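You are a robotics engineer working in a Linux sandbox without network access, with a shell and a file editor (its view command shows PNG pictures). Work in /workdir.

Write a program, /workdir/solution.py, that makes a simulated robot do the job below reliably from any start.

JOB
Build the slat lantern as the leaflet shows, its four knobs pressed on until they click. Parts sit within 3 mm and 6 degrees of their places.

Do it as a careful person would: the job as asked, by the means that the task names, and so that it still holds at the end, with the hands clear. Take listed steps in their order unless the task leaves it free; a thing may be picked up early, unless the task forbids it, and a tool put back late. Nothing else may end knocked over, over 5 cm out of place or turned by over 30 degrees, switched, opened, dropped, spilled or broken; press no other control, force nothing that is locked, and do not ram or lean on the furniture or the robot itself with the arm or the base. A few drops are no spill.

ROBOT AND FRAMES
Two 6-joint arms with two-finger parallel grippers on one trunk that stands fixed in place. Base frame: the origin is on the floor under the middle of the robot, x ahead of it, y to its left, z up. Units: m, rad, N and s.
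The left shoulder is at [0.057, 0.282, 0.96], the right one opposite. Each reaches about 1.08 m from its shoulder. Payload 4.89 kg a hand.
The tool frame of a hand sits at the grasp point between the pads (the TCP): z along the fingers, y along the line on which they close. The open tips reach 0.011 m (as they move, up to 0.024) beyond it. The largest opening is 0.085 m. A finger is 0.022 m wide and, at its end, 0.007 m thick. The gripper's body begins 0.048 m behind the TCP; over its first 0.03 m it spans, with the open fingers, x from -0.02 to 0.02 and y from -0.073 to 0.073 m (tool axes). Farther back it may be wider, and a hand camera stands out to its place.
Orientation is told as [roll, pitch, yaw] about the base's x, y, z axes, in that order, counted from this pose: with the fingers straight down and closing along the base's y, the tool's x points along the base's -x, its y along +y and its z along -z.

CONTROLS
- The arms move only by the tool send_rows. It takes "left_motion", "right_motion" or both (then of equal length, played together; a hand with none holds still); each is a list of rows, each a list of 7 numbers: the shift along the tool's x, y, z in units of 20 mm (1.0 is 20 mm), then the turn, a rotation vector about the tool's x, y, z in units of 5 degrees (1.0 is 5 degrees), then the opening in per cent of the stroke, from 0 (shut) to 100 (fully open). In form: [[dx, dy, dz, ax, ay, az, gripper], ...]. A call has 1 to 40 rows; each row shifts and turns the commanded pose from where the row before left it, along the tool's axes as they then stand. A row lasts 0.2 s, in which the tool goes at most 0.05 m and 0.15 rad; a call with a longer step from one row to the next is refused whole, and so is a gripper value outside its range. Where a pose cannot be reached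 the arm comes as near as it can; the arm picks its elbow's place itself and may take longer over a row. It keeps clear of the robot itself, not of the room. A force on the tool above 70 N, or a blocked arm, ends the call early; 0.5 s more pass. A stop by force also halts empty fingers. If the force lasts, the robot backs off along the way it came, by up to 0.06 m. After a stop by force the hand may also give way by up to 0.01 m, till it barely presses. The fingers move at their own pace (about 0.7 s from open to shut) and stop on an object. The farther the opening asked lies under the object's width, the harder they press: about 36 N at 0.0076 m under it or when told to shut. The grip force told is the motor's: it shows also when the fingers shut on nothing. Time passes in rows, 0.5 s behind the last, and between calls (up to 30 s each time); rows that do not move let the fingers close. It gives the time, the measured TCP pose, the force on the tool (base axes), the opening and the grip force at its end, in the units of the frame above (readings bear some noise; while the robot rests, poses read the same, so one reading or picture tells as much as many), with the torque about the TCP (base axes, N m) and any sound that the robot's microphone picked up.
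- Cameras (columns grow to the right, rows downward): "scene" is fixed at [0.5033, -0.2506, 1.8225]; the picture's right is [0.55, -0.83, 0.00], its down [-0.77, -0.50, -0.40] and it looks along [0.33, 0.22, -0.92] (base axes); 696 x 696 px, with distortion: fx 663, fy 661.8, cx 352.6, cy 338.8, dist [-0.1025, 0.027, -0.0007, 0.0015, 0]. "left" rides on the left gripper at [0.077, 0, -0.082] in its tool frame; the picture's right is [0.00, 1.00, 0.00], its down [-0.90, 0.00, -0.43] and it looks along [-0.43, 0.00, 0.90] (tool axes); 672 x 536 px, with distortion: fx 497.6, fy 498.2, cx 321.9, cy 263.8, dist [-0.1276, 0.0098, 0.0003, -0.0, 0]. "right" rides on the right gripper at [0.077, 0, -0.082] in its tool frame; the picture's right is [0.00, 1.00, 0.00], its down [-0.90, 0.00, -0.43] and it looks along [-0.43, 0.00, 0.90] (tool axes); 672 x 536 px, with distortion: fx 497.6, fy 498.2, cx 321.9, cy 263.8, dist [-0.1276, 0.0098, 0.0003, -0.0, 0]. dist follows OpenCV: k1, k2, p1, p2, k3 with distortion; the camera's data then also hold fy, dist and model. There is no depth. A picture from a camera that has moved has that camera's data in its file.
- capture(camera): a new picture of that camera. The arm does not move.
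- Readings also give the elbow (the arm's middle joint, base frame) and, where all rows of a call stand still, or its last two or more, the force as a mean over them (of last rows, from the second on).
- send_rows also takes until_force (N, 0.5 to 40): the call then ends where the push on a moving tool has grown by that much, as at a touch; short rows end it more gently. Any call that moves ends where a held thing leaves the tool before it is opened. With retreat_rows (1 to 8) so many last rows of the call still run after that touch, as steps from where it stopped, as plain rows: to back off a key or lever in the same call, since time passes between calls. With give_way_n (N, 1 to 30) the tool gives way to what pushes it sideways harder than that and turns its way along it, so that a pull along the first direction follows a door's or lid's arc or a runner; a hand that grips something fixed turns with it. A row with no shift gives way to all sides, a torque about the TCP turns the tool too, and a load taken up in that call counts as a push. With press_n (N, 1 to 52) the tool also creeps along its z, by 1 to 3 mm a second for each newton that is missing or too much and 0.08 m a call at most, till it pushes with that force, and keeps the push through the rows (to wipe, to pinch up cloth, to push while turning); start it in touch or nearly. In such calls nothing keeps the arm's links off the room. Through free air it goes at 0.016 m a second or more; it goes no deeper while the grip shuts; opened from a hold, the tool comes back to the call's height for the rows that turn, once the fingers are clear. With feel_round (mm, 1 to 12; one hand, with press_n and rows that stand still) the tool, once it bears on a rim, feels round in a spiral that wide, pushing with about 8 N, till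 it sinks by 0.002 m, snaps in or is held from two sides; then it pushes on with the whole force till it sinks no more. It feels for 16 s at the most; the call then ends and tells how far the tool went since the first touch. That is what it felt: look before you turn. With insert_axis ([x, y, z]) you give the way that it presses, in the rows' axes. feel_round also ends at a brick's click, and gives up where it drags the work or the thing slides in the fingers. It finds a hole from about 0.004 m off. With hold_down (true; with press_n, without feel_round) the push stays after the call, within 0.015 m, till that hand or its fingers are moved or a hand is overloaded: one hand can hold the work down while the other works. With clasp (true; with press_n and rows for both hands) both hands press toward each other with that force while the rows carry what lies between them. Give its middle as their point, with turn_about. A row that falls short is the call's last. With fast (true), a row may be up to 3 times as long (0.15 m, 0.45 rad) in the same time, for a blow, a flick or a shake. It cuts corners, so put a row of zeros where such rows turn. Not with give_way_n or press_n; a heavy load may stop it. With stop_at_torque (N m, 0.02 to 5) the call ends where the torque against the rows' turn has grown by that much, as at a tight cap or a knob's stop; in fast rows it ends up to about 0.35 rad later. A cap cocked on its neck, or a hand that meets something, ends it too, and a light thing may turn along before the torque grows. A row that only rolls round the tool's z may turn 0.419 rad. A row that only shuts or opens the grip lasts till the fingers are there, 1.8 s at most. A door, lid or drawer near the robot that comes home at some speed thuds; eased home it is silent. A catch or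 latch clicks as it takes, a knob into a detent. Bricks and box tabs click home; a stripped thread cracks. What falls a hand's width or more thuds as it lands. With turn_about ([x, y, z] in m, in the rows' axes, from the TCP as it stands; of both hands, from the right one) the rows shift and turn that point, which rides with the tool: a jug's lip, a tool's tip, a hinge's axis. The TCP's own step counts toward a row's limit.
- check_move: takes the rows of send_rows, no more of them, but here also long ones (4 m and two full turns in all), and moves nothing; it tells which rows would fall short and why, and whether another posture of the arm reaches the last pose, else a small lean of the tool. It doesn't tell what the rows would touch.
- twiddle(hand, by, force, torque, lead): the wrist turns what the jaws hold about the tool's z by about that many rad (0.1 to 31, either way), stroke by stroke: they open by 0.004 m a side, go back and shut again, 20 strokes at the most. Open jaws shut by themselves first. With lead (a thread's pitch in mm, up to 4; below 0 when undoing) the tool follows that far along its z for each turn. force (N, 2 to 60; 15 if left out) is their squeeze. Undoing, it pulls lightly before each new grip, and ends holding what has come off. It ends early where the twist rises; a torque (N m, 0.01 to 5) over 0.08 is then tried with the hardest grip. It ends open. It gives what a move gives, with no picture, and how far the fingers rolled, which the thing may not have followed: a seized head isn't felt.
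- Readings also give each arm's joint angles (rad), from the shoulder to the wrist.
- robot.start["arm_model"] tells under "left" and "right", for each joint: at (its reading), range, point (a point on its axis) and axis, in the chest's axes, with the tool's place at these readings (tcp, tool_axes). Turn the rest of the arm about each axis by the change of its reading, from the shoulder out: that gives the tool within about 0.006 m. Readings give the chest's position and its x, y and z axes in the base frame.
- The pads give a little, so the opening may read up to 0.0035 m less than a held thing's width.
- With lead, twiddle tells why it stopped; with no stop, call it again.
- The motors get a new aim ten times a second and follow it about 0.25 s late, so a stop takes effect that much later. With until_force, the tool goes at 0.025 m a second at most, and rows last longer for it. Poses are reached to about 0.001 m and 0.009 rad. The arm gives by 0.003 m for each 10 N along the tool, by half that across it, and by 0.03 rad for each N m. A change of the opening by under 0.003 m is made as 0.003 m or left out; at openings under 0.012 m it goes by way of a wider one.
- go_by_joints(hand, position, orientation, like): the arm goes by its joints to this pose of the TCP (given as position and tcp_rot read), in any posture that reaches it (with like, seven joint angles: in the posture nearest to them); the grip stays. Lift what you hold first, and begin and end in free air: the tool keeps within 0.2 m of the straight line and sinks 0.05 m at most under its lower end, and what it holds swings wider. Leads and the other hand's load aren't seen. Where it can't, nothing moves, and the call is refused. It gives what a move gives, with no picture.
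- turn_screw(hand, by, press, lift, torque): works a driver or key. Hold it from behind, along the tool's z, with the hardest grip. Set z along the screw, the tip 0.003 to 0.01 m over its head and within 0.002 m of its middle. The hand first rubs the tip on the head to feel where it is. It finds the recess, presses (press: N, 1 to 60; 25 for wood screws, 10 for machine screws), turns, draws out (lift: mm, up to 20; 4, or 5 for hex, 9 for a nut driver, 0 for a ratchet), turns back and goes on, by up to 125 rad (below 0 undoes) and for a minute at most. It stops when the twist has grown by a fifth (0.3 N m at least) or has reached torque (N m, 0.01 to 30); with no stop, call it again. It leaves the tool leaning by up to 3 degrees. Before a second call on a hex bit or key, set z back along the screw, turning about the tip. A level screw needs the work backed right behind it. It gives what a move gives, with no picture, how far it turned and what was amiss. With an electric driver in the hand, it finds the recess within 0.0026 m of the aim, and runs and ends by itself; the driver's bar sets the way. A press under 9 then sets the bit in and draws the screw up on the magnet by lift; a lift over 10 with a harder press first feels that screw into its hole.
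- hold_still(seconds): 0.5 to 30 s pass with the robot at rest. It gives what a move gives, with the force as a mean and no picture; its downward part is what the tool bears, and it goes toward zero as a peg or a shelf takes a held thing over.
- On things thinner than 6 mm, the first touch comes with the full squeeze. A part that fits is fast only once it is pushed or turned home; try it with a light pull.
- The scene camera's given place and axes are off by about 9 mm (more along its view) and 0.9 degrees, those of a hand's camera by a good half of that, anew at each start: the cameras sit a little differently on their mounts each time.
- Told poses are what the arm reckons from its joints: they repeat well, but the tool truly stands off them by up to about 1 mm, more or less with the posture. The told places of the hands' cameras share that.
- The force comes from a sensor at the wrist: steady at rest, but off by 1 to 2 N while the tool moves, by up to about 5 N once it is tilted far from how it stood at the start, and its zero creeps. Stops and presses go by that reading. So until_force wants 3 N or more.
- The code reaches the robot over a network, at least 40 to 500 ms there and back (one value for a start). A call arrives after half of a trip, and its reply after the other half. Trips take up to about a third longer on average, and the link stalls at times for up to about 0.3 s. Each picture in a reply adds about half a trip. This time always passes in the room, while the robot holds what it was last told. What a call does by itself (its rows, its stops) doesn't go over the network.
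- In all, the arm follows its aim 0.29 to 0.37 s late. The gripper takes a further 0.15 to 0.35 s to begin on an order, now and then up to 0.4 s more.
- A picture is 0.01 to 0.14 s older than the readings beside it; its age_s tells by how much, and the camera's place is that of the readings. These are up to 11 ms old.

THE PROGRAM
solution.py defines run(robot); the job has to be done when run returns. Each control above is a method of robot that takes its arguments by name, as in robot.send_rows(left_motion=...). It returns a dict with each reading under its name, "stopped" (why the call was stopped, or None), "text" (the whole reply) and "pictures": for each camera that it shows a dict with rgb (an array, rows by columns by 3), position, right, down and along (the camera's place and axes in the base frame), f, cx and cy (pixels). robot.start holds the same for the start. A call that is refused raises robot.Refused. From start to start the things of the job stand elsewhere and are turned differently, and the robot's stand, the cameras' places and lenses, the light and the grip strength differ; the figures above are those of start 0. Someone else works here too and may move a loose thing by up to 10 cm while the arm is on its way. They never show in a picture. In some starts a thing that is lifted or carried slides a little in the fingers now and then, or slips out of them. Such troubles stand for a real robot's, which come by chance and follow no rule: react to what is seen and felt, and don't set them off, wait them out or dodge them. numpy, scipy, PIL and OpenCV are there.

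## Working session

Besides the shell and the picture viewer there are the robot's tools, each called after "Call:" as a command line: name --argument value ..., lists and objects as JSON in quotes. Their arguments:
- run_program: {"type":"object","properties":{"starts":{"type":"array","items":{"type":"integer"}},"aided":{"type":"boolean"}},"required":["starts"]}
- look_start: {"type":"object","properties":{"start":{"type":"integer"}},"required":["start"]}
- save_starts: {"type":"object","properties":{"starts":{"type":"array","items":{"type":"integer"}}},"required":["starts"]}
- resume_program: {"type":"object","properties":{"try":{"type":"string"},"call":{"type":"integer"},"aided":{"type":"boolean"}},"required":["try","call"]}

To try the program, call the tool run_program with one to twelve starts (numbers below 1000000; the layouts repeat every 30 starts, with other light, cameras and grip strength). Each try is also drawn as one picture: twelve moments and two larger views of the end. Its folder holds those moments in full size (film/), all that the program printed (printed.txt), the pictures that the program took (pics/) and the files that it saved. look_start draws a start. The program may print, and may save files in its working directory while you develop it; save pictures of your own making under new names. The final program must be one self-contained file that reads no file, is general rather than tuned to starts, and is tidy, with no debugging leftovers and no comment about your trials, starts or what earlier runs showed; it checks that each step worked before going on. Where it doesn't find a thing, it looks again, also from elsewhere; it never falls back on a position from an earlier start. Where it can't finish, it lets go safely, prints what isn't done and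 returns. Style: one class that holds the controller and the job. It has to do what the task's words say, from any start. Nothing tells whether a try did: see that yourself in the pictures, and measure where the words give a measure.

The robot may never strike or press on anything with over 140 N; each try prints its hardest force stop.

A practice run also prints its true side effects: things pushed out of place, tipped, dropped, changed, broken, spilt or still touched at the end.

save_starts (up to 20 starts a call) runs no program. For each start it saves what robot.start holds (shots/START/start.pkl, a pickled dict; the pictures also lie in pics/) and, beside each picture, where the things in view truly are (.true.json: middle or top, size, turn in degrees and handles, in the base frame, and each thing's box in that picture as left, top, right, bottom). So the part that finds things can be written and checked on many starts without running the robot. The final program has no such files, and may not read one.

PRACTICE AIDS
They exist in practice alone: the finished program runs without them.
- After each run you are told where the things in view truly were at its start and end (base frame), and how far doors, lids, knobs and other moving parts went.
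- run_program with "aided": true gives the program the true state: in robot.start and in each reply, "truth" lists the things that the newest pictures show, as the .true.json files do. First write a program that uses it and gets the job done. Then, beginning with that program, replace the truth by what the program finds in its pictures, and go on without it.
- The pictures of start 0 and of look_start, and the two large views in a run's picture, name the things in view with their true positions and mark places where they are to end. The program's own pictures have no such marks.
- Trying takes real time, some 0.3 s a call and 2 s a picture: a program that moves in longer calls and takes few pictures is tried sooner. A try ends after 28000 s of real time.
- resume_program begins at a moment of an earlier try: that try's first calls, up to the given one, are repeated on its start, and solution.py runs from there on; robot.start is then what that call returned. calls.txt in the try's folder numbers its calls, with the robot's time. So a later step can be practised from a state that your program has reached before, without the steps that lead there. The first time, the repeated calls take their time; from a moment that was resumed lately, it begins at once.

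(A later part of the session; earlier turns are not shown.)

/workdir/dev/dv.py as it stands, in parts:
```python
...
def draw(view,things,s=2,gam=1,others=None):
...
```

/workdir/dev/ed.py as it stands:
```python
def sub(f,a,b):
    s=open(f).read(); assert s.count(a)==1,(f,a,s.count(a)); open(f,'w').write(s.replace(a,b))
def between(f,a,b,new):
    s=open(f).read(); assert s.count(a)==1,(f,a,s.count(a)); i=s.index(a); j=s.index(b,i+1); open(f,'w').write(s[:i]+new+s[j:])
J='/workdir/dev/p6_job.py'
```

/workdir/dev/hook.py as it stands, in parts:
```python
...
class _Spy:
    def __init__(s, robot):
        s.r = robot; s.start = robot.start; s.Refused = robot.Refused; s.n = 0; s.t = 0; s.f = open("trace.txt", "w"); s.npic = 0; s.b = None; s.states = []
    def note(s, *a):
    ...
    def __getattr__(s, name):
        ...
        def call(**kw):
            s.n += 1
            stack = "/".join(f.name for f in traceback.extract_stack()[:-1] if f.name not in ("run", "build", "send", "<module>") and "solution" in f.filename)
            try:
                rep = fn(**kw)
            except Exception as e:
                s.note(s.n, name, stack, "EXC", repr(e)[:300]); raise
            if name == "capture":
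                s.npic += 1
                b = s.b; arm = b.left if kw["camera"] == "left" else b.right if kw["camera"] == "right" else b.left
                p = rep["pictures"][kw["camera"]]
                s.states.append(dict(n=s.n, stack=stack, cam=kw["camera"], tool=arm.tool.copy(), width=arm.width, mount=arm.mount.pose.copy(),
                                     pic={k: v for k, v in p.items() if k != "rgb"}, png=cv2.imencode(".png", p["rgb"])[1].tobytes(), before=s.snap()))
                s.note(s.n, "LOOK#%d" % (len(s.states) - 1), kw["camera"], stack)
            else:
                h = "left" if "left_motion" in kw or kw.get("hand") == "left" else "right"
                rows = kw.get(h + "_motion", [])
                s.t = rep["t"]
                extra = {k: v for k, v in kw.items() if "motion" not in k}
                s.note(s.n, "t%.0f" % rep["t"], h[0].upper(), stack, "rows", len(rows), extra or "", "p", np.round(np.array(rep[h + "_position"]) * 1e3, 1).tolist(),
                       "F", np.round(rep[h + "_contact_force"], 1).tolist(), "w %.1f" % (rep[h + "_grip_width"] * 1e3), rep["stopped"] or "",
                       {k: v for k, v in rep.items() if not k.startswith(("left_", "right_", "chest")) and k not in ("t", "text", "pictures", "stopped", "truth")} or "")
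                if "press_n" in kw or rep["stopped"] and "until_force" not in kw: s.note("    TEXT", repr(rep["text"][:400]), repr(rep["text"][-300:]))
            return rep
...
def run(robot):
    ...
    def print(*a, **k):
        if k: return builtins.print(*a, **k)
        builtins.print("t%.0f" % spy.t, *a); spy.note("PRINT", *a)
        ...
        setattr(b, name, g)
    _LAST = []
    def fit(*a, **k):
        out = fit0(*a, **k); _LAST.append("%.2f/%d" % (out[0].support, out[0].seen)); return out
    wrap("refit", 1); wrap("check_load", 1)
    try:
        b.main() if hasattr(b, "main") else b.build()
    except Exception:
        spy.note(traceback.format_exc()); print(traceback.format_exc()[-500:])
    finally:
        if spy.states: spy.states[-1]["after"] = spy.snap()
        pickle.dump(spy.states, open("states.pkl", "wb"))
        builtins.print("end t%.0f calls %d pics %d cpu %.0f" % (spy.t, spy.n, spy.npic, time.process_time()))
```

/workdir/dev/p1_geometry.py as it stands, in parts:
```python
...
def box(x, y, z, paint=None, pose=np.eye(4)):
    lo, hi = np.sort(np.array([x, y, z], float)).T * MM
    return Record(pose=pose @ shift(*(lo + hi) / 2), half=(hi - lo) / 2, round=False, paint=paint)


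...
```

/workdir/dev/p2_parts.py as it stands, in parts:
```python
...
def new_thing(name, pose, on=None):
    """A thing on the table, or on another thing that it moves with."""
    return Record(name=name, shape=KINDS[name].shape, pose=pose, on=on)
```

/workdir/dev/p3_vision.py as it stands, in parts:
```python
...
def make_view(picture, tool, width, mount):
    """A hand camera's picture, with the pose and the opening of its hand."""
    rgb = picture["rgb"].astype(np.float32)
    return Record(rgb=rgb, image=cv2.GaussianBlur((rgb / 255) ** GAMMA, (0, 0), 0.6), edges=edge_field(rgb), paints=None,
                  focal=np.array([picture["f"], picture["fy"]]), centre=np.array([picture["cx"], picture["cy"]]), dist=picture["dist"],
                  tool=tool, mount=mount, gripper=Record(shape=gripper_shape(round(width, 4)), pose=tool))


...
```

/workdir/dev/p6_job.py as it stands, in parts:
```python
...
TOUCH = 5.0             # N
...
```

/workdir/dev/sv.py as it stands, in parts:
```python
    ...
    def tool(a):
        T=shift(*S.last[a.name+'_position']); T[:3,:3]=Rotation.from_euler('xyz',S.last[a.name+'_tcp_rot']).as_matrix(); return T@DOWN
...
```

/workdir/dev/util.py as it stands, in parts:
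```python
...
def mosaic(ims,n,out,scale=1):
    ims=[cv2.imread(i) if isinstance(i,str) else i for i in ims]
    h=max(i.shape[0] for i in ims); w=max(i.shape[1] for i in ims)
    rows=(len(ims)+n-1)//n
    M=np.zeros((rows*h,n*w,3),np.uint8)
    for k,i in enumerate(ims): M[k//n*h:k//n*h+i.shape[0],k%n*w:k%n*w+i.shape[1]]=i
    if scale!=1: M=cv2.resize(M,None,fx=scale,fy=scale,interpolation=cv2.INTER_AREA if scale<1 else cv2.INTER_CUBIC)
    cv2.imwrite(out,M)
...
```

```bash
cd /workdir/runs/010_start1 && cat ../../dev/t13.out | cut -c1-200 | head -40; sed -n 1,175p trace.txt | cut -c1-190 | sed 's/install\/bring\/carry\///'
```

```text
0 [ 0.61 -0.03] | [] | []
1 [0.61 0.07] | [] | []
2 [ 0.61 -0.13] | [] | []
3 [0.61 0.02] | [] | []
4 [0.61 0.07] | [] | ['door post off 1.3 mm 90.4 deg']
5 [ 0.61 -0.08] | [] | []
6 [ 0.61 -0.03] | [] | ['dish off 3.0 mm 0.0 deg']
7 [ 0.61 -0.13] | [] | []
8 [0.61 0.07] | [] | ['door post off 1.7 mm 90.1 deg']
9 [ 0.61 -0.03] | [] | []
10 [ 0.61 -0.03] | [] | []
11 [0.61 0.07] | [] | []
12 [ 0.61 -0.08] | [] | []
13 [ 0.61 -0.13] | [] | ['red slat off 2.7 mm 0.6 deg', 'teal slat off 2.8 mm 0.6 deg']
14 [ 0.61 -0.03] | [] | []
15 [ 0.61 -0.13] | [] | []
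16 [0.61 0.07] | ['knob NONE'] | []
17 [0.66 0.02] | [] | []
18 [0.66 0.07] | [] | []
19 [0.61 0.02] | [] | []
20 [0.61 0.02] | [] | ['door post off 0.9 mm -90.9 deg']
21 [ 0.61 -0.03] | [] | []
22 [0.61 0.02] | [] | ['door post off 0.3 mm 90.4 deg']
23 [ 0.61 -0.08] | [] | []
24 [ 0.61 -0.03] | [] | []
25 [ 0.61 -0.13] | [] | []
26 [0.61 0.07] | [] | []
27 [0.61 0.02] | ['post rack 0.52/0.54 2.0s'] | []
28 [ 0.61 -0.13] | [] | []
29 [ 0.61 -0.03] | [] | []
1 t3 R survey/overview/travel/travel rows 9  p [539.8, -360.0, 1119.4] F [0.8, 0.3, -0.2] w 85.3  {"right joints allow a turn about the tool's z of": [3.142, -2.793]}
2 t5 L survey/overview/travel rows 7  p [660.3, 450.1, 1149.7] F [-0.2, -0.2, -0.1] w 85.3  {"left joints allow a turn about the tool's z of": [2.793, -3.316]}
3 LOOK#0 left survey/overview/look
4 t8 L survey/overview/travel rows 11  p [659.9, 149.9, 1149.7] F [0.4, 0.1, 0.2] w 85.3  {"left joints allow a turn about the tool's z of": [3.142, -2.793]}
5 LOOK#1 left survey/overview/look
6 t12 L survey/overview/travel/travel rows 10  p [540.1, 360.4, 1120.2] F [0.2, 0.0, 0.2] w 85.3  {"left joints allow a turn about the tool's z of": [2.793, -3.142]}
7 t15 R survey/overview/travel rows 11  p [659.5, -120.3, 1151.3] F [0.6, -0.1, 0.0] w 85.3  {"right joints allow a turn about the tool's z of": [2.793, -3.316]}
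8 LOOK#2 right survey/overview/look
9 t18 R survey/overview/travel rows 10  p [660.5, -380.3, 1150.8] F [0.4, 0.2, 0.4] w 85.3  {"right joints allow a turn about the tool's z of": [3.142, -2.793]}
10 LOOK#3 right survey/overview/look
11 t34 R survey/read_grooves/peer/travel rows 12  p [775.8, -97.8, 976.0] F [0.8, -0.4, 0.3] w 40.0  {"right joints allow a turn about the tool's z of": [3.142, -2.793]}
12 LOOK#4 right survey/read_grooves/peer/look
     refit post rack d [0.02, 0.32, 0.43] [0.04, -0.01, -0.11] sup 0.89/598
13 t37 R survey/read_grooves/peer/travel rows 7  p [886.0, -106.0, 976.6] F [0.0, -0.1, 0.3] w 40.0  {"right joints allow a turn about the tool's z of": [3.142, -2.793]}
14 LOOK#5 right survey/read_grooves/peer/look
     refit post rack d [0.23, -0.32, -0.2] [-0.02, -0.06, 0.07] sup 0.86/527
15 t42 R make_room/slide/reach_for/travel/travel rows 15  p [539.7, -360.1, 1119.6] F [0.5, 0.3, 0.3] w 40.0  {"right joints allow a turn about the tool's z of": [3.142, -2.793]}
16 t46 L make_room/slide/reach_for/travel rows 15  p [752.9, 32.3, 860.2] F [-0.2, -0.3, 0.1] w 0.0  {"left joints allow a turn about the tool's z of": [2.967, -2.967]}
17 LOOK#6 left make_room/slide/reach_for/look
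     refit base d [0.27, 0.04, 0.23] [0.01, 0.02, 0.01] sup 0.98/415
18 t48 L make_room/slide/reach_for/glide rows 4  p [754.2, 33.5, 834.1] F [0.2, -0.2, 0.3] w 0.0  {"left joints allow a turn about the tool's z of": [2.967, -2.967]}
19 t50 L make_room/slide/reach_for/glide rows 5 {'until_force': 7.0} p [754.1, 33.6, 815.0] F [0.3, -0.2, 0.2] w 0.0  {"left joints allow a turn about the tool's z of": [2.967, -2.967]}
20 LOOK#7 left make_room/slide/reach_for/look
     refit base d [0.21, -0.02, -0.03] [-0.04, 0.04, 0.02] sup 0.98/260
21 t53 L make_room/slide/reach_for/glide rows 7 {'until_force': 7.0} p [754.4, 33.5, 789.1] F [0.3, -0.3, 0.1] w 0.0  {"left joints allow a turn about the tool's z of": [2.967, -2.967]}
22 LOOK#8 left make_room/slide/reach_for/look
     refit base d [0.05, -0.07, -0.25] [-0.01, 0.01, -0.0] sup 0.94/234
23 t55 L make_room/slide/reach_for/glide rows 2  p [754.4, 33.5, 789.2] F [0.0, -0.5, 0.1] w 0.0  {"left joints allow a turn about the tool's z of": [2.967, -2.967]}
24 t57 L make_room/slide/glide rows 6 {'until_force': 5.0} p [754.4, 33.7, 786.4] F [-0.7, -0.3, 3.2] w 0.0  {"left joints allow a turn about the tool's z of": [2.967, -2.967]}
25 t58 L make_room/slide/glide rows 2  p [754.5, 33.7, 786.4] F [-0.5, -0.4, 3.3] w 0.0  {"left joints allow a turn about the tool's z of": [2.967, -2.967]}
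26 t62 L make_room/slide/glide rows 13 {'until_force': 25} p [698.9, 20.8, 786.5] F [3.7, 1.1, 2.0] w 0.0  {"left joints allow a turn about the tool's z of": [3.142, -2.967]}
27 t63 L make_room/slide/glide rows 3  p [705.2, 21.9, 786.6] F [-1.9, -0.2, 3.4] w 0.0  {"left joints allow a turn about the tool's z of": [3.142, -2.967]}
28 t64 L make_room/slide/set_opening rows 1  p [705.2, 21.9, 786.6] F [-1.7, -0.2, 3.3] w 0.0  {"left joints allow a turn about the tool's z of": [3.142, -2.967]}
29 t66 L make_room/slide/back_off/glide rows 7  p [705.5, 22.7, 855.6] F [0.2, -0.1, -0.5] w 0.0  {"left joints allow a turn about the tool's z of": [3.142, -2.967]}
30 t69 L make_room/slide/peer/travel rows 7  p [726.6, 16.0, 939.7] F [-0.3, -0.1, -0.2] w 0.0  {"left joints allow a turn about the tool's z of": [2.793, -3.142]}
31 LOOK#9 left make_room/slide/peer/look
     refit base d [0.07, -1.82, 0.34] [-0.01, 0.01, 0.09] sup 1.00/398
32 t73 L take/reach_for/travel/travel rows 14  p [539.3, 359.7, 1120.7] F [0.4, -0.2, -0.3] w 0.0  {"left joints allow a turn about the tool's z of": [2.793, -3.142]}
33 t77 R take/reach_for/travel rows 12  p [692.1, -392.5, 837.1] F [0.9, -0.1, 0.3] w 70.0  {"right joints allow a turn about the tool's z of": [2.967, -3.142]}
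34 LOOK#10 right take/reach_for/look
     refit dish d [0.13, 0.37, 0.07] [0.01, -0.0, 0.0] sup 0.88/108
35 t79 R take/reach_for/glide rows 4  p [693.9, -391.9, 813.1] F [0.7, 0.1, -0.2] w 70.0  {"right joints allow a turn about the tool's z of": [2.967, -3.142]}
36 t81 R take/reach_for/glide rows 6 {'until_force': 7.0} p [693.6, -391.8, 792.5] F [0.3, 0.4, 0.4] w 70.0  {"right joints allow a turn about the tool's z of": [2.967, -
37 LOOK#11 right take/reach_for/look
     refit dish d [-0.04, 0.02, -0.17] [0.0, -0.0, -0.0] sup 0.81/108
38 t84 R take/reach_for/glide rows 6 {'until_force': 7.0} p [693.4, -391.9, 768.4] F [0.6, -0.3, 0.2] w 70.0  {"right joints allow a turn about the tool's z of": [2.967, 
39 LOOK#12 right take/reach_for/look
     refit dish d [0.06, -0.16, 0.33] [-0.0, 0.01, 0.0] sup 0.71/108 0.71/108
40 t86 R take/reach_for/glide rows 2  p [693.3, -391.9, 768.4] F [0.6, -0.1, 0.4] w 70.0  {"right joints allow a turn about the tool's z of": [2.967, -3.142]}
41 t88 R take/shut_on/set_opening rows 1  p [694.1, -392.1, 768.8] F [0.2, 0.1, 4.2] w 51.2  {"right joints allow a turn about the tool's z of": [2.967, -3.142]}
42 t90 R take/glide rows 4  p [693.6, -392.1, 779.5] F [0.2, 0.0, -0.6] w 51.2  {"right joints allow a turn about the tool's z of": [2.967, -3.142]}
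43 LOOK#13 right take/look
     check_load dish d [0.1, -0.06, -0.22] [0.37, 0.23, 0.0] sup 0.64/102 0.63/102 0.65/102
44 t97 R put/travel rows 27  p [715.7, 22.8, 810.5] F [0.5, -0.1, -0.6] w 51.2  {"right joints allow a turn about the tool's z of": [3.142, -2.967]}
45 LOOK#14 right put/aim_at/look
     check_load dish d [1.6, 0.73, -1.31] [0.61, -1.73, -0.01] sup 0.62/102 0.63/102 0.68/102
     refit base d [0.09, -0.06, -0.17] [0.06, 0.05, -0.01] sup 0.87/348
46 t99 R put/steer/glide rows 2  p [713.7, 22.2, 810.5] F [0.6, 0.1, -0.9] w 51.2  {"right joints allow a turn about the tool's z of": [3.142, -2.967]}
47 t100 R put/steer/glide rows 2  p [713.7, 22.0, 809.0] F [0.1, 0.2, -1.0] w 51.2  {"right joints allow a turn about the tool's z of": [3.142, -2.967]}
48 t102 R put/steer/glide rows 2  p [714.0, 22.9, 810.4] F [0.6, 0.3, -1.1] w 51.2  {"right joints allow a turn about the tool's z of": [3.142, -2.967]}
49 t103 R put/glide rows 4 {'until_force': 5.0} p [713.9, 21.9, 802.1] F [0.6, -0.2, -0.8] w 51.2  {"right joints allow a turn about the tool's z of": [3.142, -2.967]}
50 LOOK#15 right put/aim_at/look
     check_load dish d [0.03, -0.02, -0.01] [-0.09, -0.05, 0.0] sup 0.73/102 0.73/102 0.73/102
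     refit base d [0.14, 0.13, -0.05] [0.02, -0.04, -0.03] sup 0.85/316
51 t105 R put/steer/glide rows 2  p [714.1, 22.9, 801.1] F [1.0, 0.0, -0.8] w 51.2  {"right joints allow a turn about the tool's z of": [3.142, -2.967]}
52 t107 R put/steer/glide rows 2  p [713.7, 22.0, 800.6] F [0.9, 0.7, -0.6] w 51.2  {"right joints allow a turn about the tool's z of": [3.142, -2.967]}
53 t108 R put/steer/glide rows 2  p [713.8, 21.8, 801.4] F [0.6, 0.1, -0.3] w 51.2  {"right joints allow a turn about the tool's z of": [3.142, -2.967]}
54 t110 R put/lower/glide rows 5 {'until_force': 5.0} p [714.3, 22.3, 794.5] F [1.3, 0.8, 2.7] w 51.2  {"right joints allow a turn about the tool's z of": [3.142, -2.967]
55 t112 R put/lower/glide rows 3 {'until_force': 5.0} p [714.6, 22.5, 793.3] F [0.8, 0.4, 1.3] w 51.2 stopped in row 3 (right hand): the force on the tool changed by as m
56 t113 R put/set_opening rows 1  p [714.6, 22.5, 793.3] F [0.5, 0.1, 0.4] w 70.4  {"right joints allow a turn about the tool's z of": [3.142, -2.967]}
57 t115 R put/back_off/glide rows 7  p [715.7, 22.5, 863.0] F [0.5, 0.0, -0.1] w 70.4  {"right joints allow a turn about the tool's z of": [3.142, -2.967]}
58 t117 R sits/peer/travel rows 4  p [727.0, 31.6, 856.0] F [0.1, 0.2, 0.5] w 70.4  {"right joints allow a turn about the tool's z of": [3.142, -2.793]}
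59 LOOK#16 right sits/peer/look
     refit base d [-0.33, -0.14, -0.09] [0.02, -0.06, -0.09] sup 0.84/423
     refit dish d [-0.23, -0.06, -1.71] [0.28, -0.13, 0.0] sup 0.86/104
PRINT dish: in the recess
60 t123 R take/reach_for/travel rows 20  p [825.0, -218.6, 874.3] F [0.5, 0.1, 0.4] w 58.4  {"right joints allow a turn about the tool's z of": [2.967, -3.142]}
61 LOOK#17 right take/reach_for/look
     refit candle d [0.7, 0.57, -0.37] [0.0, 0.0, 0.0] sup 0.98/81
62 t125 R take/reach_for/glide rows 4  p [826.2, -217.3, 849.6] F [0.6, 0.0, 0.7] w 58.4  {"right joints allow a turn about the tool's z of": [2.967, -3.142]}
63 t127 R take/reach_for/glide rows 6 {'until_force': 7.0} p [827.5, -217.6, 829.4] F [-0.3, -0.2, 0.5] w 58.4  {"right joints allow a turn about the tool's z of": [2.967
64 LOOK#18 right take/reach_for/look
     refit candle d [-0.01, -0.17, -0.22] [-0.0, -0.0, 0.0] sup 0.86/81
65 t130 R take/reach_for/glide rows 7 {'until_force': 7.0} p [826.3, -218.4, 804.4] F [0.7, 0.5, 0.2] w 58.4  {"right joints allow a turn about the tool's z of": [2.967, 
66 LOOK#19 right take/reach_for/look
     refit candle d [-0.01, 0.08, 0.05] [-0.0, -0.0, 0.0] sup 0.85/81
67 t132 R take/reach_for/glide rows 2  p [826.6, -217.5, 804.5] F [0.1, 0.0, 0.3] w 58.4  {"right joints allow a turn about the tool's z of": [2.967, -3.142]}
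68 t134 R take/shut_on/set_opening rows 1  p [826.6, -217.5, 804.6] F [0.4, 0.2, 0.3] w 37.7  {"right joints allow a turn about the tool's z of": [2.967, -3.142]}
69 t136 R take/glide rows 4  p [826.5, -217.7, 816.3] F [0.4, 0.0, -1.0] w 37.7  {"right joints allow a turn about the tool's z of": [2.967, -3.142]}
70 LOOK#20 right take/look
     check_load candle d [0.2, 0.24, 0.39] [-0.05, -0.33, -0.0] sup 0.68/79 0.68/79 0.51/69
71 t143 R put/travel rows 24  p [714.6, 22.9, 858.0] F [0.2, 0.2, 0.3] w 37.7  {"right joints allow a turn about the tool's z of": [3.142, -2.967]}
72 LOOK#21 right put/aim_at/look
     check_load candle d [0.0, -0.01, -0.08] [-0.07, 0.0, -0.0] sup 0.81/79
     refit base d [0.12, 0.02, 0.29] [0.03, 0.03, 0.06] sup 0.94/355
     refit dish d [0.05, -0.02, -0.01] [-0.03, -0.02, -0.0] sup 0.91/66
73 t144 R put/steer/glide rows 2  p [714.4, 22.8, 859.1] F [0.3, 0.4, -0.3] w 37.7  {"right joints allow a turn about the tool's z of": [3.142, -2.967]}
74 t146 R put/steer/glide rows 2  p [714.4, 21.9, 859.2] F [0.6, 0.4, -0.9] w 37.7  {"right joints allow a turn about the tool's z of": [3.142, -2.967]}
75 t147 R put/steer/glide rows 2  p [714.2, 22.5, 859.0] F [0.7, 0.1, -0.1] w 37.7  {"right joints allow a turn about the tool's z of": [3.142, -2.967]}
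76 t149 R put/glide rows 3 {'until_force': 5.0} p [714.5, 22.7, 851.3] F [0.6, 0.1, -0.3] w 37.7  {"right joints allow a turn about the tool's z of": [3.142, -2.967]}
77 LOOK#22 right put/aim_at/look
     check_load candle d [0.02, 0.05, 0.03] [0.09, -0.04, -0.0] sup 0.79/79
     refit base d [-0.1, 0.14, -0.28] [0.04, 0.03, 0.07] sup 0.90/355
     refit dish d [0.02, -0.02, 0.0] [-0.02, -0.01, 0.0] sup 0.94/65
78 t150 R put/steer/glide rows 2  p [714.5, 22.4, 850.3] F [0.2, 0.2, -0.1] w 37.7  {"right joints allow a turn about the tool's z of": [3.142, -2.967]}
79 t152 R put/steer/glide rows 2  p [714.4, 22.4, 849.8] F [0.7, -0.1, -0.1] w 37.7  {"right joints allow a turn about the tool's z of": [3.142, -2.967]}
80 t153 R put/steer/glide rows 2  p [714.6, 22.5, 849.6] F [0.3, 0.0, -0.1] w 37.7  {"right joints allow a turn about the tool's z of": [3.142, -2.967]}
81 t155 R put/lower/glide rows 5 {'until_force': 5.0} p [714.5, 22.5, 842.8] F [0.1, -0.1, -0.4] w 37.7  {"right joints allow a turn about the tool's z of": [3.142, -2.96
82 t156 R put/lower/glide rows 3 {'until_force': 5.0} p [714.6, 22.3, 835.6] F [0.5, 0.0, -0.2] w 37.7  {"right joints allow a turn about the tool's z of": [3.142, -2.967
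83 t158 R put/lower/glide rows 5 {'until_force': 5.0} p [714.4, 22.6, 832.6] F [0.4, -0.1, 1.0] w 37.7 stopped in row 5 (right hand): the force on the tool changed by as 
84 t160 R put/set_opening rows 1  p [714.4, 22.6, 832.7] F [0.3, 0.0, 0.6] w 58.0  {"right joints allow a turn about the tool's z of": [3.142, -2.967]}
85 t162 R put/back_off/glide rows 7  p [715.3, 22.8, 902.9] F [0.1, 0.4, -0.4] w 58.0  {"right joints allow a turn about the tool's z of": [3.142, -2.967]}
86 t164 R sits/peer/travel rows 4  p [726.4, 31.2, 921.9] F [-0.2, -0.2, 0.1] w 58.0  {"right joints allow a turn about the tool's z of": [3.142, -2.793]}
87 LOOK#23 right sits/peer/look
     refit base d [-0.2, -0.04, 0.05] [-0.11, -0.01, -0.11] sup 0.95/473
     refit candle d [-0.2, -0.03, 0.6] [-0.27, 0.06, 0.0] sup 0.97/64
PRINT candle: in the dish
88 t170 R take/reach_for/travel rows 14  p [732.5, -105.1, 945.1] F [0.3, -0.1, 0.9] w 40.0  {"right joints allow a turn about the tool's z of": [2.793, -3.316]}
89 LOOK#24 right take/reach_for/look
     refit post rack d [0.15, 0.19, 0.26] [-0.03, -0.06, 0.02] sup 0.99/552
     refit corner post d [0.15, -0.03, 0.07] [-0.0, -0.1, -0.23] sup 0.99/211
90 t172 R take/reach_for/glide rows 4  p [731.4, -105.0, 920.2] F [0.5, 0.3, 0.7] w 40.0  {"right joints allow a turn about the tool's z of": [2.793, -3.316]}
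91 t174 R take/reach_for/glide rows 6 {'until_force': 7.0} p [731.1, -105.1, 899.9] F [0.3, 0.1, 0.6] w 40.0  {"right joints allow a turn about the tool's z of": [2.793, 
92 LOOK#25 right take/reach_for/look
     refit post rack d [-0.29, 0.14, -0.04] [0.05, -0.01, -0.0] sup 0.93/378
     refit corner post d [0.02, 0.04, 0.03] [0.02, -0.02, 0.03] sup 0.89/208
93 t177 R take/reach_for/glide rows 6 {'until_force': 7.0} p [731.2, -104.9, 875.1] F [0.5, 0.2, 0.9] w 40.0  {"right joints allow a turn about the tool's z of": [2.793, 
94 LOOK#26 right take/reach_for/look
     refit post rack d [0.22, 0.01, 0.12] [0.02, -0.05, 0.01] sup 0.90/282
     refit corner post d [-0.03, -0.0, 0.22] [0.01, -0.08, 0.0] sup 0.88/193
95 t179 R take/reach_for/glide rows 2  p [731.1, -104.9, 875.1] F [0.1, 0.2, 1.1] w 40.0  {"right joints allow a turn about the tool's z of": [2.793, -3.316]}
96 t181 R take/shut_on/set_opening rows 1  p [731.2, -104.8, 875.2] F [-0.1, 0.4, 0.9] w 23.9  {"right joints allow a turn about the tool's z of": [2.793, -3.316]}
97 t183 R take/glide rows 6  p [731.3, -104.6, 904.1] F [0.5, 0.1, -0.3] w 23.9  {"right joints allow a turn about the tool's z of": [2.793, -3.316]}
98 LOOK#27 right take/look
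     check_load corner post d [-0.34, -0.07, 0.27] [-0.07, 0.07, 0.12] sup 0.87/165
99 t188 R put/travel rows 17  p [751.4, -45.4, 905.6] F [0.3, 0.2, 0.2] w 23.9  {"right joints allow a turn about the tool's z of": [4.014, -2.094]}
100 LOOK#28 right put/aim_at/look
     check_load corner post d [-0.1, 0.1, -0.3] [-0.31, 0.14, 0.3] sup 0.98/160
     refit base d [0.0, -0.0, 0.0] [0.0, 0.0, 0.0] sup 0.85/325 0.85/325
101 t190 R put/steer/glide rows 2  p [751.4, -46.4, 905.4] F [0.1, 0.1, 0.4] w 23.9  {"right joints allow a turn about the tool's z of": [4.014, -2.094]}
102 t192 R put/steer/glide rows 2  p [751.3, -45.4, 906.3] F [0.2, -0.1, -0.3] w 23.9  {"right joints allow a turn about the tool's z of": [4.014, -2.094]}
103 t193 R put/steer/glide rows 2  p [751.2, -46.4, 906.1] F [0.7, 0.1, 0.1] w 23.9  {"right joints allow a turn about the tool's z of": [4.014, -2.094]}
104 t194 R put/glide rows 4 {'until_force': 5.0} p [751.3, -46.4, 897.5] F [0.3, 0.4, 0.2] w 23.9  {"right joints allow a turn about the tool's z of": [4.014, -2.094]}
105 LOOK#29 right put/aim_at/look
     check_load corner post d [0.01, -0.02, 0.09] [0.02, -0.02, 0.04] sup 0.96/161
     refit base d [0.0, 0.0, 0.0] [0.0, 0.0, 0.0] sup 0.87/288 0.87/288
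106 t197 R put/steer/glide rows 2  p [751.5, -45.4, 896.4] F [0.1, 0.1, 0.3] w 23.9  {"right joints allow a turn about the tool's z of": [4.014, -2.094]}
107 t198 R put/steer/glide rows 2  p [751.3, -46.4, 897.4] F [0.5, 0.4, 0.2] w 23.9  {"right joints allow a turn about the tool's z of": [4.014, -2.094]}
108 t199 R put/steer/glide rows 2  p [751.3, -45.5, 896.2] F [0.5, 0.0, 0.1] w 23.9  {"right joints allow a turn about the tool's z of": [4.014, -2.094]}
109 t201 R put/lower/glide rows 5 {'until_force': 5.0} p [751.7, -45.8, 890.7] F [-0.1, 0.3, 0.4] w 23.9  {"right joints allow a turn about the tool's z of": [4.014, -2.0
110 t203 R put/lower/glide rows 3 {'until_force': 5.0} p [751.3, -45.7, 879.7] F [0.3, 0.1, 0.2] w 23.9  {"right joints allow a turn about the tool's z of": [4.014, -2.09
111 t205 R put/lower/glide rows 4 {'until_force': 5.0} p [751.5, -45.6, 877.2] F [-0.2, 0.5, 0.8] w 23.9 stopped in row 4 (right hand): the force on the tool changed by a
112 t206 R put/set_opening rows 1  p [751.5, -45.6, 877.2] F [-0.1, 0.4, 0.5] w 40.0  {"right joints allow a turn about the tool's z of": [4.014, -2.094]}
113 t208 R put/back_off/glide rows 7  p [751.6, -45.7, 947.4] F [-0.2, 0.5, 0.3] w 40.0  {"right joints allow a turn about the tool's z of": [4.014, -2.094]}
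114 t211 R sits/peer/travel rows 9  p [726.0, 30.8, 990.4] F [0.4, -0.3, 0.2] w 40.0  {"right joints allow a turn about the tool's z of": [3.142, -2.793]}
115 LOOK#30 right sits/peer/look
     refit base d [0.23, 0.12, -0.44] [0.03, -0.07, 0.07] sup 0.92/697
     refit corner post d [-0.15, 0.05, 1.2] [-0.07, -0.26, -0.65] sup 0.86/299
     refit corner post d [-0.01, -0.01, 0.03] [-0.0, -0.0, -0.04] sup 0.86/299
PRINT corner post: in the back left socket
116 t215 R take/reach_for/travel rows 12  p [855.6, -104.7, 946.0] F [0.5, -0.1, 0.2] w 40.0  {"right joints allow a turn about the tool's z of": [2.793, -3.142]}
117 LOOK#31 right take/reach_for/look
     refit post rack d [-0.46, 0.24, -0.27] [0.01, 0.09, 0.06] sup 0.94/609
     refit corner post d [-0.07, 0.06, 0.13] [0.03, 0.0, 0.29] sup 0.99/209
118 t217 R take/reach_for/glide rows 4  p [855.0, -104.9, 920.3] F [0.5, 0.6, 0.9] w 40.0  {"right joints allow a turn about the tool's z of": [2.793, -3.142]}
119 t219 R take/reach_for/glide rows 6 {'until_force': 7.0} p [855.2, -104.4, 899.8] F [0.5, -0.2, 0.9] w 40.0  {"right joints allow a turn about the tool's z of": [2.793
120 LOOK#32 right take/reach_for/look
     refit post rack d [0.02, -0.02, -0.29] [-0.03, 0.05, 0.05] sup 0.88/476
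     refit corner post d [0.14, -0.01, 0.07] [-0.01, -0.13, 0.06] sup 0.91/207
121 t222 R take/reach_for/glide rows 6 {'until_force': 7.0} p [855.0, -104.7, 875.0] F [0.1, 0.1, 0.8] w 40.0  {"right joints allow a turn about the tool's z of": [2.793,
122 LOOK#33 right take/reach_for/look
     refit post rack d [-0.18, -0.39, 0.21] [-0.02, 0.08, -0.17] sup 0.86/370
     refit corner post d [0.01, 0.01, 0.19] [0.02, -0.19, 0.08] sup 0.89/163
123 t224 R take/reach_for/glide rows 2  p [855.0, -104.6, 875.0] F [0.1, -0.1, 0.7] w 40.0  {"right joints allow a turn about the tool's z of": [2.793, -3.142]}
124 t226 R take/shut_on/set_opening rows 1  p [855.0, -104.6, 875.0] F [0.1, 0.0, 0.7] w 23.9  {"right joints allow a turn about the tool's z of": [2.793, -3.142]}
```

```bash
cd /workdir/dev && python - <<'EOF'
from ed import *
sub('hook.py','''not in ("t", "text", "pictures", "stopped", "truth")}''','''not in ("t", "text", "pictures", "stopped", "truth") and "allow" not in k}''')
sub('hook.py','''rep["stopped"] or "",''','''("TOUCH" if "as much as was asked" in rep["stopped"] else rep["stopped"]) if rep["stopped"] else "",''')
sub('hook.py','''                s.t = rep["t"]
''','''                s.t = rep["t"]
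                s.moves.append((s.n, stack, h, getattr(s.b, h).tool.copy(), kw, {k: v for k, v in rep.items() if k != "pictures"}))
''')
sub('hook.py','s.states = []','s.states = []; s.moves = []')
sub('hook.py','''        pickle.dump(spy.states, open("states.pkl", "wb"))''','''        pickle.dump(spy.states, open("states.pkl", "wb")); pickle.dump(spy.moves, open("moves.pkl", "wb"))''')
sub('hook.py','print(traceback.format_exc()[-500:])','print("CRASH", [f.name for f in traceback.extract_tb(sys.exc_info()[2])][-6:], repr(sys.exc_info()[1]))')
EOF
cat >> dv.py <<'EOF'
import re
def rundir(run,st): return glob.glob(f'/workdir/runs/{run:03d}_start{st}')[0]
@functools.lru_cache(2)
def states(run,st): return pickle.load(open(rundir(run,st)+'/states.pkl','rb'))
def state(run,st,k,when='after'):
    s=states(run,st)[k]; p=dict(s['pic']); p['rgb']=cv2.imdecode(np.frombuffer(s['png'],np.uint8),1)
    v=make_view(p,s['tool'],s['width'],Record(pose=s['mount']))
    snap=s.get(when,s['before']); T=[new_thing(n,P) for n,P,_ in snap]
    for t,(n,P,i) in zip(T,snap): t.on=T[i] if i is not None else None
    return v,[t for t in T if t.name!='table']
def show(items,n=2,s=1,box=None,out='../tmp/a.png',gam=.8):
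    ims=[]
    for run,st,k in items:
        v,T=state(run,st,k); im=draw(v,T,2,gam)
        if box: im=im[box[1]*2:box[3]*2,box[0]*2:box[2]*2].copy()
        cv2.putText(im,f'{st}#{k}',(5,30),0,1,(255,0,255),2); ims.append(im)
    mosaic(ims,n,out,s/2)
EOF
cat > tr.sh <<'EOF'
#!/bin/bash
# tr.sh run start [from [to]]  : compact trace
f=$(printf "/workdir/runs/%03d_start%d/trace.txt" $1 $2)
awk -v a=${3:-0} -v b=${4:-99999} '{ if ($1+0>0) n=$1+0; if (n>=a && n<=b) print }' $f | sed -e 's/{"[a-z]* joints allow[^}]*}//' -e 's/stopped in row.*as much as.*/TOUCH/' -e "s/{'until_force': \([0-9.]*\)}/uf\1/" -e 's/install\/bring\/carry\///' -e 's/, /,/g' -e 's/  */ /g' -e 's/\/glide//' -e 's/\/look//' -e 's/ rows / r/' | cut -c1-${W:-170}
EOF
chmod +x tr.sh; ./tr.sh 10 1 218 | grep -v reach_for | head -70; ./tr.sh 10 3 268;  ./tr.sh 10 0 80
```

```text
218 LOOK#57 left put/aim_at
 check_load red slat d [-0.22,0.12,0.03] [0.12,0.37,-0.02] sup 0.86/85
 refit base d [-0.13,0.21,0.37] [0.08,0.01,0.04] sup 0.87/845
 refit door post d [0.15,-0.23,0.06] [-0.09,-0.07,0.49] sup 0.93/183
 refit corner post d [-0.17,-0.03,0.01] [0.02,0.07,0.06] sup 1.00/45
219 t388 L put/steer r2 p [770.3,17.4,938.2] F [0.1,0.6,0.6] w 6.0 
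220 t389 L put/steer r2 p [770.3,17.4,938.1] F [0.1,0.3,0.5] w 6.0 
221 t391 L put/steer r2 p [769.9,18.6,938.4] F [0.2,0.4,0.2] w 6.0 
222 t393 L put/lower r5 uf5.0 p [770.0,18.3,931.9] F [0.4,0.7,0.5] w 6.0 
223 t398 L put/lower r20 uf5.0 p [769.7,18.2,839.1] F [0.3,0.4,0.5] w 6.0 
224 t399 L put/set_opening r1 p [769.7,18.2,839.2] F [0.3,0.3,0.5] w 18.1 
225 t401 L put/back_off r7 p [772.3,31.2,908.3] F [0.7,0.3,0.2] w 18.1 
226 t406 L sits/peer/travel r17 p [727.0,15.0,991.4] F [0.3,0.8,-0.1] w 18.1 
227 LOOK#58 left sits/peer
 refit base d [0.35,-0.22,0.1] [-0.1,0.08,-0.01] sup 0.88/1151
 refit red slat d [0.39,-0.12,0.08] [-0.12,-0.41,0.12] sup 0.95/86
 refit corner post d [-0.08,0.09,-0.09] [-0.23,-0.16,0.24] sup 0.98/199
 refit door post d [0.07,0.08,-0.02] [0.07,-0.0,-0.42] sup 0.87/129
 refit corner post d [-0.37,-0.06,0.07] [-0.08,0.16,-0.2] sup 0.97/281
 refit door post d [0.03,0.08,0.06] [0.02,-0.08,0.12] sup 0.87/250
PRINT red slat: in the left grooves
 refit slat rack d [0.09,0.21,-0.06] [-0.02,-0.02,-0.04] sup 0.98/914
 refit red slat d [0.07,0.02,0.08] [-0.15,0.01,0.06] sup 0.95/124
 refit slat rack d [0.13,0.03,0.03] [-0.04,-0.01,0.0] sup 0.98/612
 refit red slat d [-0.07,0.04,0.02] [-0.06,-0.1,-0.18] sup 0.82/123
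 refit slat rack d [-0.29,0.09,0.04] [-0.02,-0.03,0.02] sup 0.94/471
 refit red slat d [-0.01,0.07,-0.12] [0.09,-0.02,0.07] sup 0.85/121
236 t420 L take/shut_on/set_opening r1 p [859.2,240.8,792.5] F [0.2,0.4,0.4] w 6.0 
237 t422 L take r5 p [859.0,240.9,814.7] F [0.8,0.7,-0.4] w 6.0 
238 LOOK#62 left take
 check_load red slat d [0.36,-0.62,-0.38] [-0.33,-0.18,-0.17] sup 0.87/109
239 t428 L put/travel r22 p [690.5,-28.4,966.1] F [0.3,0.5,0.2] w 6.0 
240 LOOK#63 left put/aim_at
 check_load red slat d [-0.07,-0.01,0.02] [-0.19,0.34,-0.35] sup 0.91/110
 refit base d [-0.43,0.26,0.49] [0.1,-0.01,0.08] sup 0.90/1046
 refit corner post d [-0.18,-0.09,-0.01] [0.08,-0.02,0.33] sup 1.00/44
 refit corner post d [0.23,0.25,0.02] [0.11,-0.15,0.04] sup 1.00/157
241 t430 L put/steer r2 p [690.7,-27.3,967.0] F [0.5,0.4,0.0] w 6.0 
242 t432 L put/steer r2 p [689.7,-27.2,967.8] F [0.7,0.6,-0.4] w 6.0 
243 t433 L put/steer r2 p [689.7,-26.2,967.9] F [0.6,0.4,-0.4] w 6.0 
244 t436 L put r9 uf5.0 p [690.7,-27.5,939.9] F [0.4,0.7,0.2] w 6.0 
245 LOOK#64 left put/aim_at
 check_load red slat d [-0.34,0.05,0.28] [-0.15,0.25,-0.1] sup 0.85/89
 refit base d [-0.04,-0.41,-0.52] [-0.08,0.04,-0.1] sup 0.90/962
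 refit corner post d [-0.02,0.09,-0.01] [0.04,-0.01,0.36] sup 0.89/36
 refit corner post d [0.01,0.06,-0.07] [0.02,-0.0,0.09] sup 0.97/153
246 t438 L put/steer r2 p [689.6,-27.5,938.1] F [0.5,0.6,-0.2] w 6.0 
247 t439 L put/steer r2 p [690.5,-27.5,938.0] F [0.4,0.3,-0.2] w 6.0 
248 t440 L put/steer r2 p [690.6,-27.5,938.0] F [0.5,0.7,0.2] w 6.0 
249 t442 L put/lower r5 uf5.0 p [690.0,-27.3,930.6] F [0.1,-0.1,0.1] w 6.0 
250 t448 L put/lower r23 uf5.0 p [690.5,-27.1,822.7] F [0.6,0.6,0.6] w 6.0 
251 t449 L put/set_opening r1 p [690.5,-27.1,822.7] F [0.1,0.8,0.3] w 18.1 
252 t451 L put/back_off r7 p [690.1,-27.1,893.0] F [0.5,0.4,-0.4] w 18.1 
253 t454 L sits/peer/travel r7 p [726.2,14.6,991.3] F [0.4,0.7,-0.3] w 18.1 
254 LOOK#65 left sits/peer
 refit base d [0.09,0.44,0.09] [0.02,0.0,-0.07] sup 0.89/1219
 refit red slat d [0.15,-0.16,-0.2] [-0.36,0.14,0.31] sup 0.96/83
 refit corner post d [0.23,0.04,-0.05] [-0.11,-0.01,-1.23] sup 0.95/176
 refit door post d [-0.13,-0.23,-0.02] [-0.11,0.07,-0.15] sup 0.90/132
 refit corner post d [-0.26,-0.37,0.04] [-0.11,0.1,0.37] sup 0.97/263
 refit door post d [0.06,-0.02,0.06] [-0.0,-0.05,0.09] sup 0.86/251
PRINT red slat: in the back grooves
 refit slat rack d [0.24,-0.15,0.21] [-0.02,0.04,-0.08] sup 0.99/550
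 refit red slat d [0.06,-0.05,0.04] [-0.08,-0.01,-0.01] sup 0.98/123
 refit slat rack d [-0.13,-0.08,-0.07] [0.01,-0.01,-0.01] sup 0.97/452
 refit red slat d [-0.07,0.02,-0.01] [0.01,-0.04,-0.11] sup 0.89/123
 refit slat rack d [-0.06,0.06,-0.07] [0.02,0.0,0.01] sup 0.93/363
 refit red slat d [0.0,-0.03,-0.07] [0.03,-0.03,0.13] sup 0.91/120
263 t468 L take/shut_on/set_opening r1 p [734.6,234.8,792.3] F [0.5,0.5,-0.2] w 6.0 
264 t470 L take r5 p [734.4,235.7,814.6] F [0.1,0.8,-0.4] w 6.0 
268 t452 L put/steer r2 p [786.0,-3.6,950.4] F [-1.3,-0.3,0.1] w 6.0 
269 t454 L put/steer r2 p [786.6,-4.2,950.3] F [-1.0,-0.1,0.4] w 6.0 
270 t455 L put r8 uf5.0 p [786.3,-3.6,936.0] F [-1.2,0.2,0.6] w 6.0 TOUCH
271 LOOK#66 left put/aim_at
 check_load red slat d [0.08,0.0,0.08] [-0.15,-0.15,0.04] sup 0.60/99 0.60/99 0.60/99
 refit base d [0.37,0.04,-0.08] [0.01,-0.03,0.05] sup 0.82/826
 refit door post d [0.02,0.03,-0.04] [-0.03,-0.03,-0.65] sup 0.80/138
 refit corner post d [0.01,-0.12,0.02] [0.02,0.04,0.3] sup 1.00/37
272 t458 L put/steer r4 p [786.8,-4.1,924.9] F [-1.6,0.6,5.9] w 6.0 
273 t459 L put/steer r2 p [787.2,-3.9,921.9] F [-1.5,0.5,5.5] w 6.0 
274 t461 L put/steer r2 p [786.5,-3.3,921.0] F [-1.6,0.4,5.3] w 6.0 
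275 t462 L put/lower r5 uf5.0 p [786.7,-2.9,915.3] F [-1.6,0.5,5.6] w 6.0 
276 t467 L put/lower r20 uf5.0 p [785.9,-1.6,828.3] F [-1.0,1.2,0.9] w 6.0 TOUCH
277 t468 L put r3 p [785.7,-2.2,832.0] F [-1.1,1.4,-0.7] w 6.0 
278 LOOK#67 left put/aim_at
 check_load red slat d [0.0,0.0,0.0] [0.0,0.0,0.0] sup 0.00/0 0.00/0 0.00/0
Traceback (most recent call last):
 File "solution.py",line 1692,in run
 b.main() if hasattr(b,"main") else b.build()
 ~~~~~~~^^
 File "solution.py",line 1616,in build
 self.install(slat,self.slat_seat(title,(posts[a],posts[b]),layer))
 ~~~~~~~~~~~~^^^^^^^^^^^^^^^^^^^^^^^^^^^^^^^^^^^^^^^^^^^^^^^^^^^^^^^^^^
 File "solution.py",line 1577,in install
 self.bring(part,lambda: [place])
 ~~~~~~~~~~^^^^^^^^^^^^^^^^^^^^^^^
 File "solution.py",line 1415,in bring
 if self.carry(part,seats()):
 ~~~~~~~~~~^^^^^^^^^^^^^^^
 File "solution.py",line 1392,in carry
 self.put(way)
 ~~~~~~~~^^^^^
 File "solution.py",line 1360,in put
 self.aim_at(arm,place)
 ~~~~~~~~~~~^^^^^^^^^^^^
 File "solution.py",line 1341,in aim_at
 self.check_load(arm,view)
 ~~~~~~~~~~~~~~~^^^^^^^^^^^
 File "solution.py",line 1681,in g
 return f(*a,**k)
 File "solution.py",line 1178,in check_load
 raise RuntimeError(f"the {part.name} can't be made out in the fingers")
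RuntimeError: the red slat can't be made out in the fingers

PRINT line 1392,in carry
 self.put(way)
 ~~~~~~~~^^^^^
 File "solution.py",line 1360,in put
 self.aim_at(arm,place)
 ~~~~~~~~~~~^^^^^^^^^^^^
 File "solution.py",line 1341,in aim_at
 self.check_load(arm,view)
 ~~~~~~~~~~~~~~~^^^^^^^^^^^
 File "solution.py",line 1681,in g
 return f(*a,**k)
 File "solution.py",line 1178,in check_load
 raise RuntimeError(f"the {part.name} can't be made out in the fingers")
RuntimeError: the red slat can't be made out in the fingers

80 t165 R put/lower r3 uf5.0 p [707.9,-50.9,835.6] F [0.6,-0.2,-0.8] w 37.2 
81 t167 R put/lower r5 uf5.0 p [708.1,-50.9,833.2] F [0.7,-0.2,0.8] w 37.2 TOUCH
82 t169 R put/set_opening r1 p [708.1,-50.9,833.2] F [0.5,-0.2,0.0] w 58.1 
83 t171 R put/back_off r7 p [707.7,-50.4,903.3] F [0.6,-0.2,0.0] w 58.1 
84 t173 R sits/peer/travel r5 p [720.4,-42.9,922.2] F [0.2,-0.6,-0.1] w 58.1 
85 LOOK#23 right sits/peer
 refit base d [0.24,0.34,-0.37] [0.04,0.03,0.02] sup 0.97/450
 refit candle d [0.0,-0.0,0.0] [0.0,0.0,0.0] sup 0.95/64 0.95/64
Traceback (most recent call last):
 File "solution.py",line 1692,in run
 b.main() if hasattr(b,"main") else b.build()
 ~~~~~~~^^
 File "solution.py",line 1609,in build
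 self.install(candle,seat("the dish",lambda: moved_to(base.pose,spot(dish.pose) + DISH_FLOOR * Z),16 * MM,base,[dish]))
 ~~~~~~~~~~~~^^^^^^^^^^^^^^^^^^^^^^^^^^^^^^^^^^^^^^^^^^^^^^^^^^^^^^^^^^^^^^^^^^^^^^^^^^^^^^^^^^^^^^^^^^^^^^^^^^^^^^^^^^^^^^^^
 File "solution.py",line 1577,in install
 self.bring(part,lambda: [place])
 ~~~~~~~~~~^^^^^^^^^^^^^^^^^^^^^^^
 File "solution.py",line 1415,in bring
 if self.carry(part,seats()):
 ~~~~~~~~~~^^^^^^^^^^^^^^^
 File "solution.py",line 1393,in carry
 return self.sits(way.arm,part,way.seat)
 ~~~~~~~~~^^^^^^^^^^^^^^^^^^^^^^^^^
 File "solution.py",line 1406,in sits
 raise RuntimeError(f"the {part.name} is not seen in {place.title}")
RuntimeError: the candle is not seen in the dish

PRINT e 1577,in install
 self.bring(part,lambda: [place])
 ~~~~~~~~~~^^^^^^^^^^^^^^^^^^^^^^^
 File "solution.py",line 1415,in bring
 if self.carry(part,seats()):
 ~~~~~~~~~~^^^^^^^^^^^^^^^
 File "solution.py",line 1393,in carry
 return self.sits(way.arm,part,way.seat)
 ~~~~~~~~~^^^^^^^^^^^^^^^^^^^^^^^^^
 File "solution.py",line 1406,in sits
 raise RuntimeError(f"the {part.name} is not seen in {place.title}")
RuntimeError: the candle is not seen in the dish
```

```bash
cd /workdir/dev && ./tr.sh 10 1 265 279 | grep -v "^ *File\|^ *self\|~~" | head -28;  ./tr.sh 10 3 262 267; python -c "
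from dv import *
show([(10,1,70),(10,1,71),(10,3,65),(10,3,66)],2,1.1)
"
```

```text
265 LOOK#69 left take
 check_load red slat d [-0.4,6.95,6.63] [3.98,0.19,0.12] sup 0.71/113 0.79/120 0.74/112
266 t476 L put/travel r17 p [662.2,41.6,959.9] F [0.1,0.3,0.1] w 6.0 
267 LOOK#70 left put/aim_at
 check_load red slat d [-1.18,-3.32,-0.77] [2.68,-0.64,-0.15] sup 0.66/120 0.74/113 0.67/112
 refit base d [0.54,0.03,0.03] [0.05,-0.08,0.14] sup 0.87/1049
 refit door post d [-0.11,0.27,0.02] [0.09,0.05,0.63] sup 0.75/139 0.75/139
 refit corner post d [-0.1,-0.11,0.01] [0.01,0.03,-0.11] sup 0.83/60
268 t478 L put/steer r3 p [664.1,47.7,959.7] F [0.7,0.3,-0.3] w 6.0 
269 t479 L put/steer r2 p [664.0,46.6,960.4] F [0.3,0.6,-0.1] w 6.0 
270 t481 L put/steer r2 p [664.1,47.7,960.4] F [0.4,0.7,-0.4] w 6.0 
271 t483 L put r9 uf5.0 p [664.1,47.5,931.7] F [0.3,0.6,-0.1] w 6.0 
272 LOOK#71 left put/aim_at
 check_load red slat d [1.02,3.1,0.45] [-2.86,0.78,0.1] sup 0.75/86 0.89/86
 refit base d [-0.18,-0.33,-0.38] [-0.09,0.0,-0.09] sup 0.81/960
 refit door post d [-0.05,0.01,-0.03] [-0.01,0.03,0.15] sup 0.83/167
 refit corner post d [-0.06,-0.08,0.01] [-0.01,-0.01,-0.08] sup 0.95/27
273 t486 L put/steer r3 p [662.8,41.9,931.1] F [0.0,1.1,0.0] w 6.0 
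274 t487 L put/steer r2 p [661.8,42.0,931.4] F [-0.1,1.0,0.7] w 6.0 
275 t488 L put/steer r2 p [662.9,42.5,930.8] F [0.3,1.2,2.4] w 6.0 
276 t490 L put/lower r5 uf5.0 p [663.2,42.4,925.7] F [0.2,1.3,6.6] w 6.0 
277 t495 L put/lower r22 uf5.0 p [664.1,43.9,834.8] F [0.3,2.9,-0.2] w 6.0 TOUCH
278 t497 L put r3 p [663.8,43.4,838.0] F [1.0,2.4,-1.0] w 6.0 
279 LOOK#72 left put/aim_at
 check_load red slat d [0.0,-0.0,0.0] [0.0,0.0,0.0] sup 0.00/0 0.00/0 0.00/0
Traceback (most recent call last):
262 t442 L take/shut_on/set_opening r1 p [900.8,202.2,792.2] F [-1.0,-0.4,0.1] w 6.0 
263 t444 L take r5 p [899.9,202.5,814.2] F [-1.1,0.1,-0.5] w 6.0 
264 LOOK#64 left take
 check_load red slat d [-0.92,4.48,15.3] [-2.17,-0.13,-0.02] sup 0.38/104 0.59/105 0.68/99
265 t449 L put/travel r18 p [786.3,-4.3,950.9] F [-1.4,0.0,0.3] w 6.0 
266 LOOK#65 left put/aim_at
 check_load red slat d [0.46,-0.04,-0.08] [-0.07,-0.68,-0.05] sup 0.59/99 0.59/99 0.59/99
 refit base d [-0.17,-0.3,-0.17] [0.02,0.02,0.14] sup 0.81/874
 refit door post d [0.09,-0.04,-0.01] [0.07,-0.04,-0.37] sup 0.80/142
 refit corner post d [0.04,-0.32,0.01] [0.0,0.15,0.37] sup 0.93/45
267 t451 L put/steer r2 p [787.2,-3.6,950.8] F [-1.1,-0.1,0.2] w 6.0 
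```

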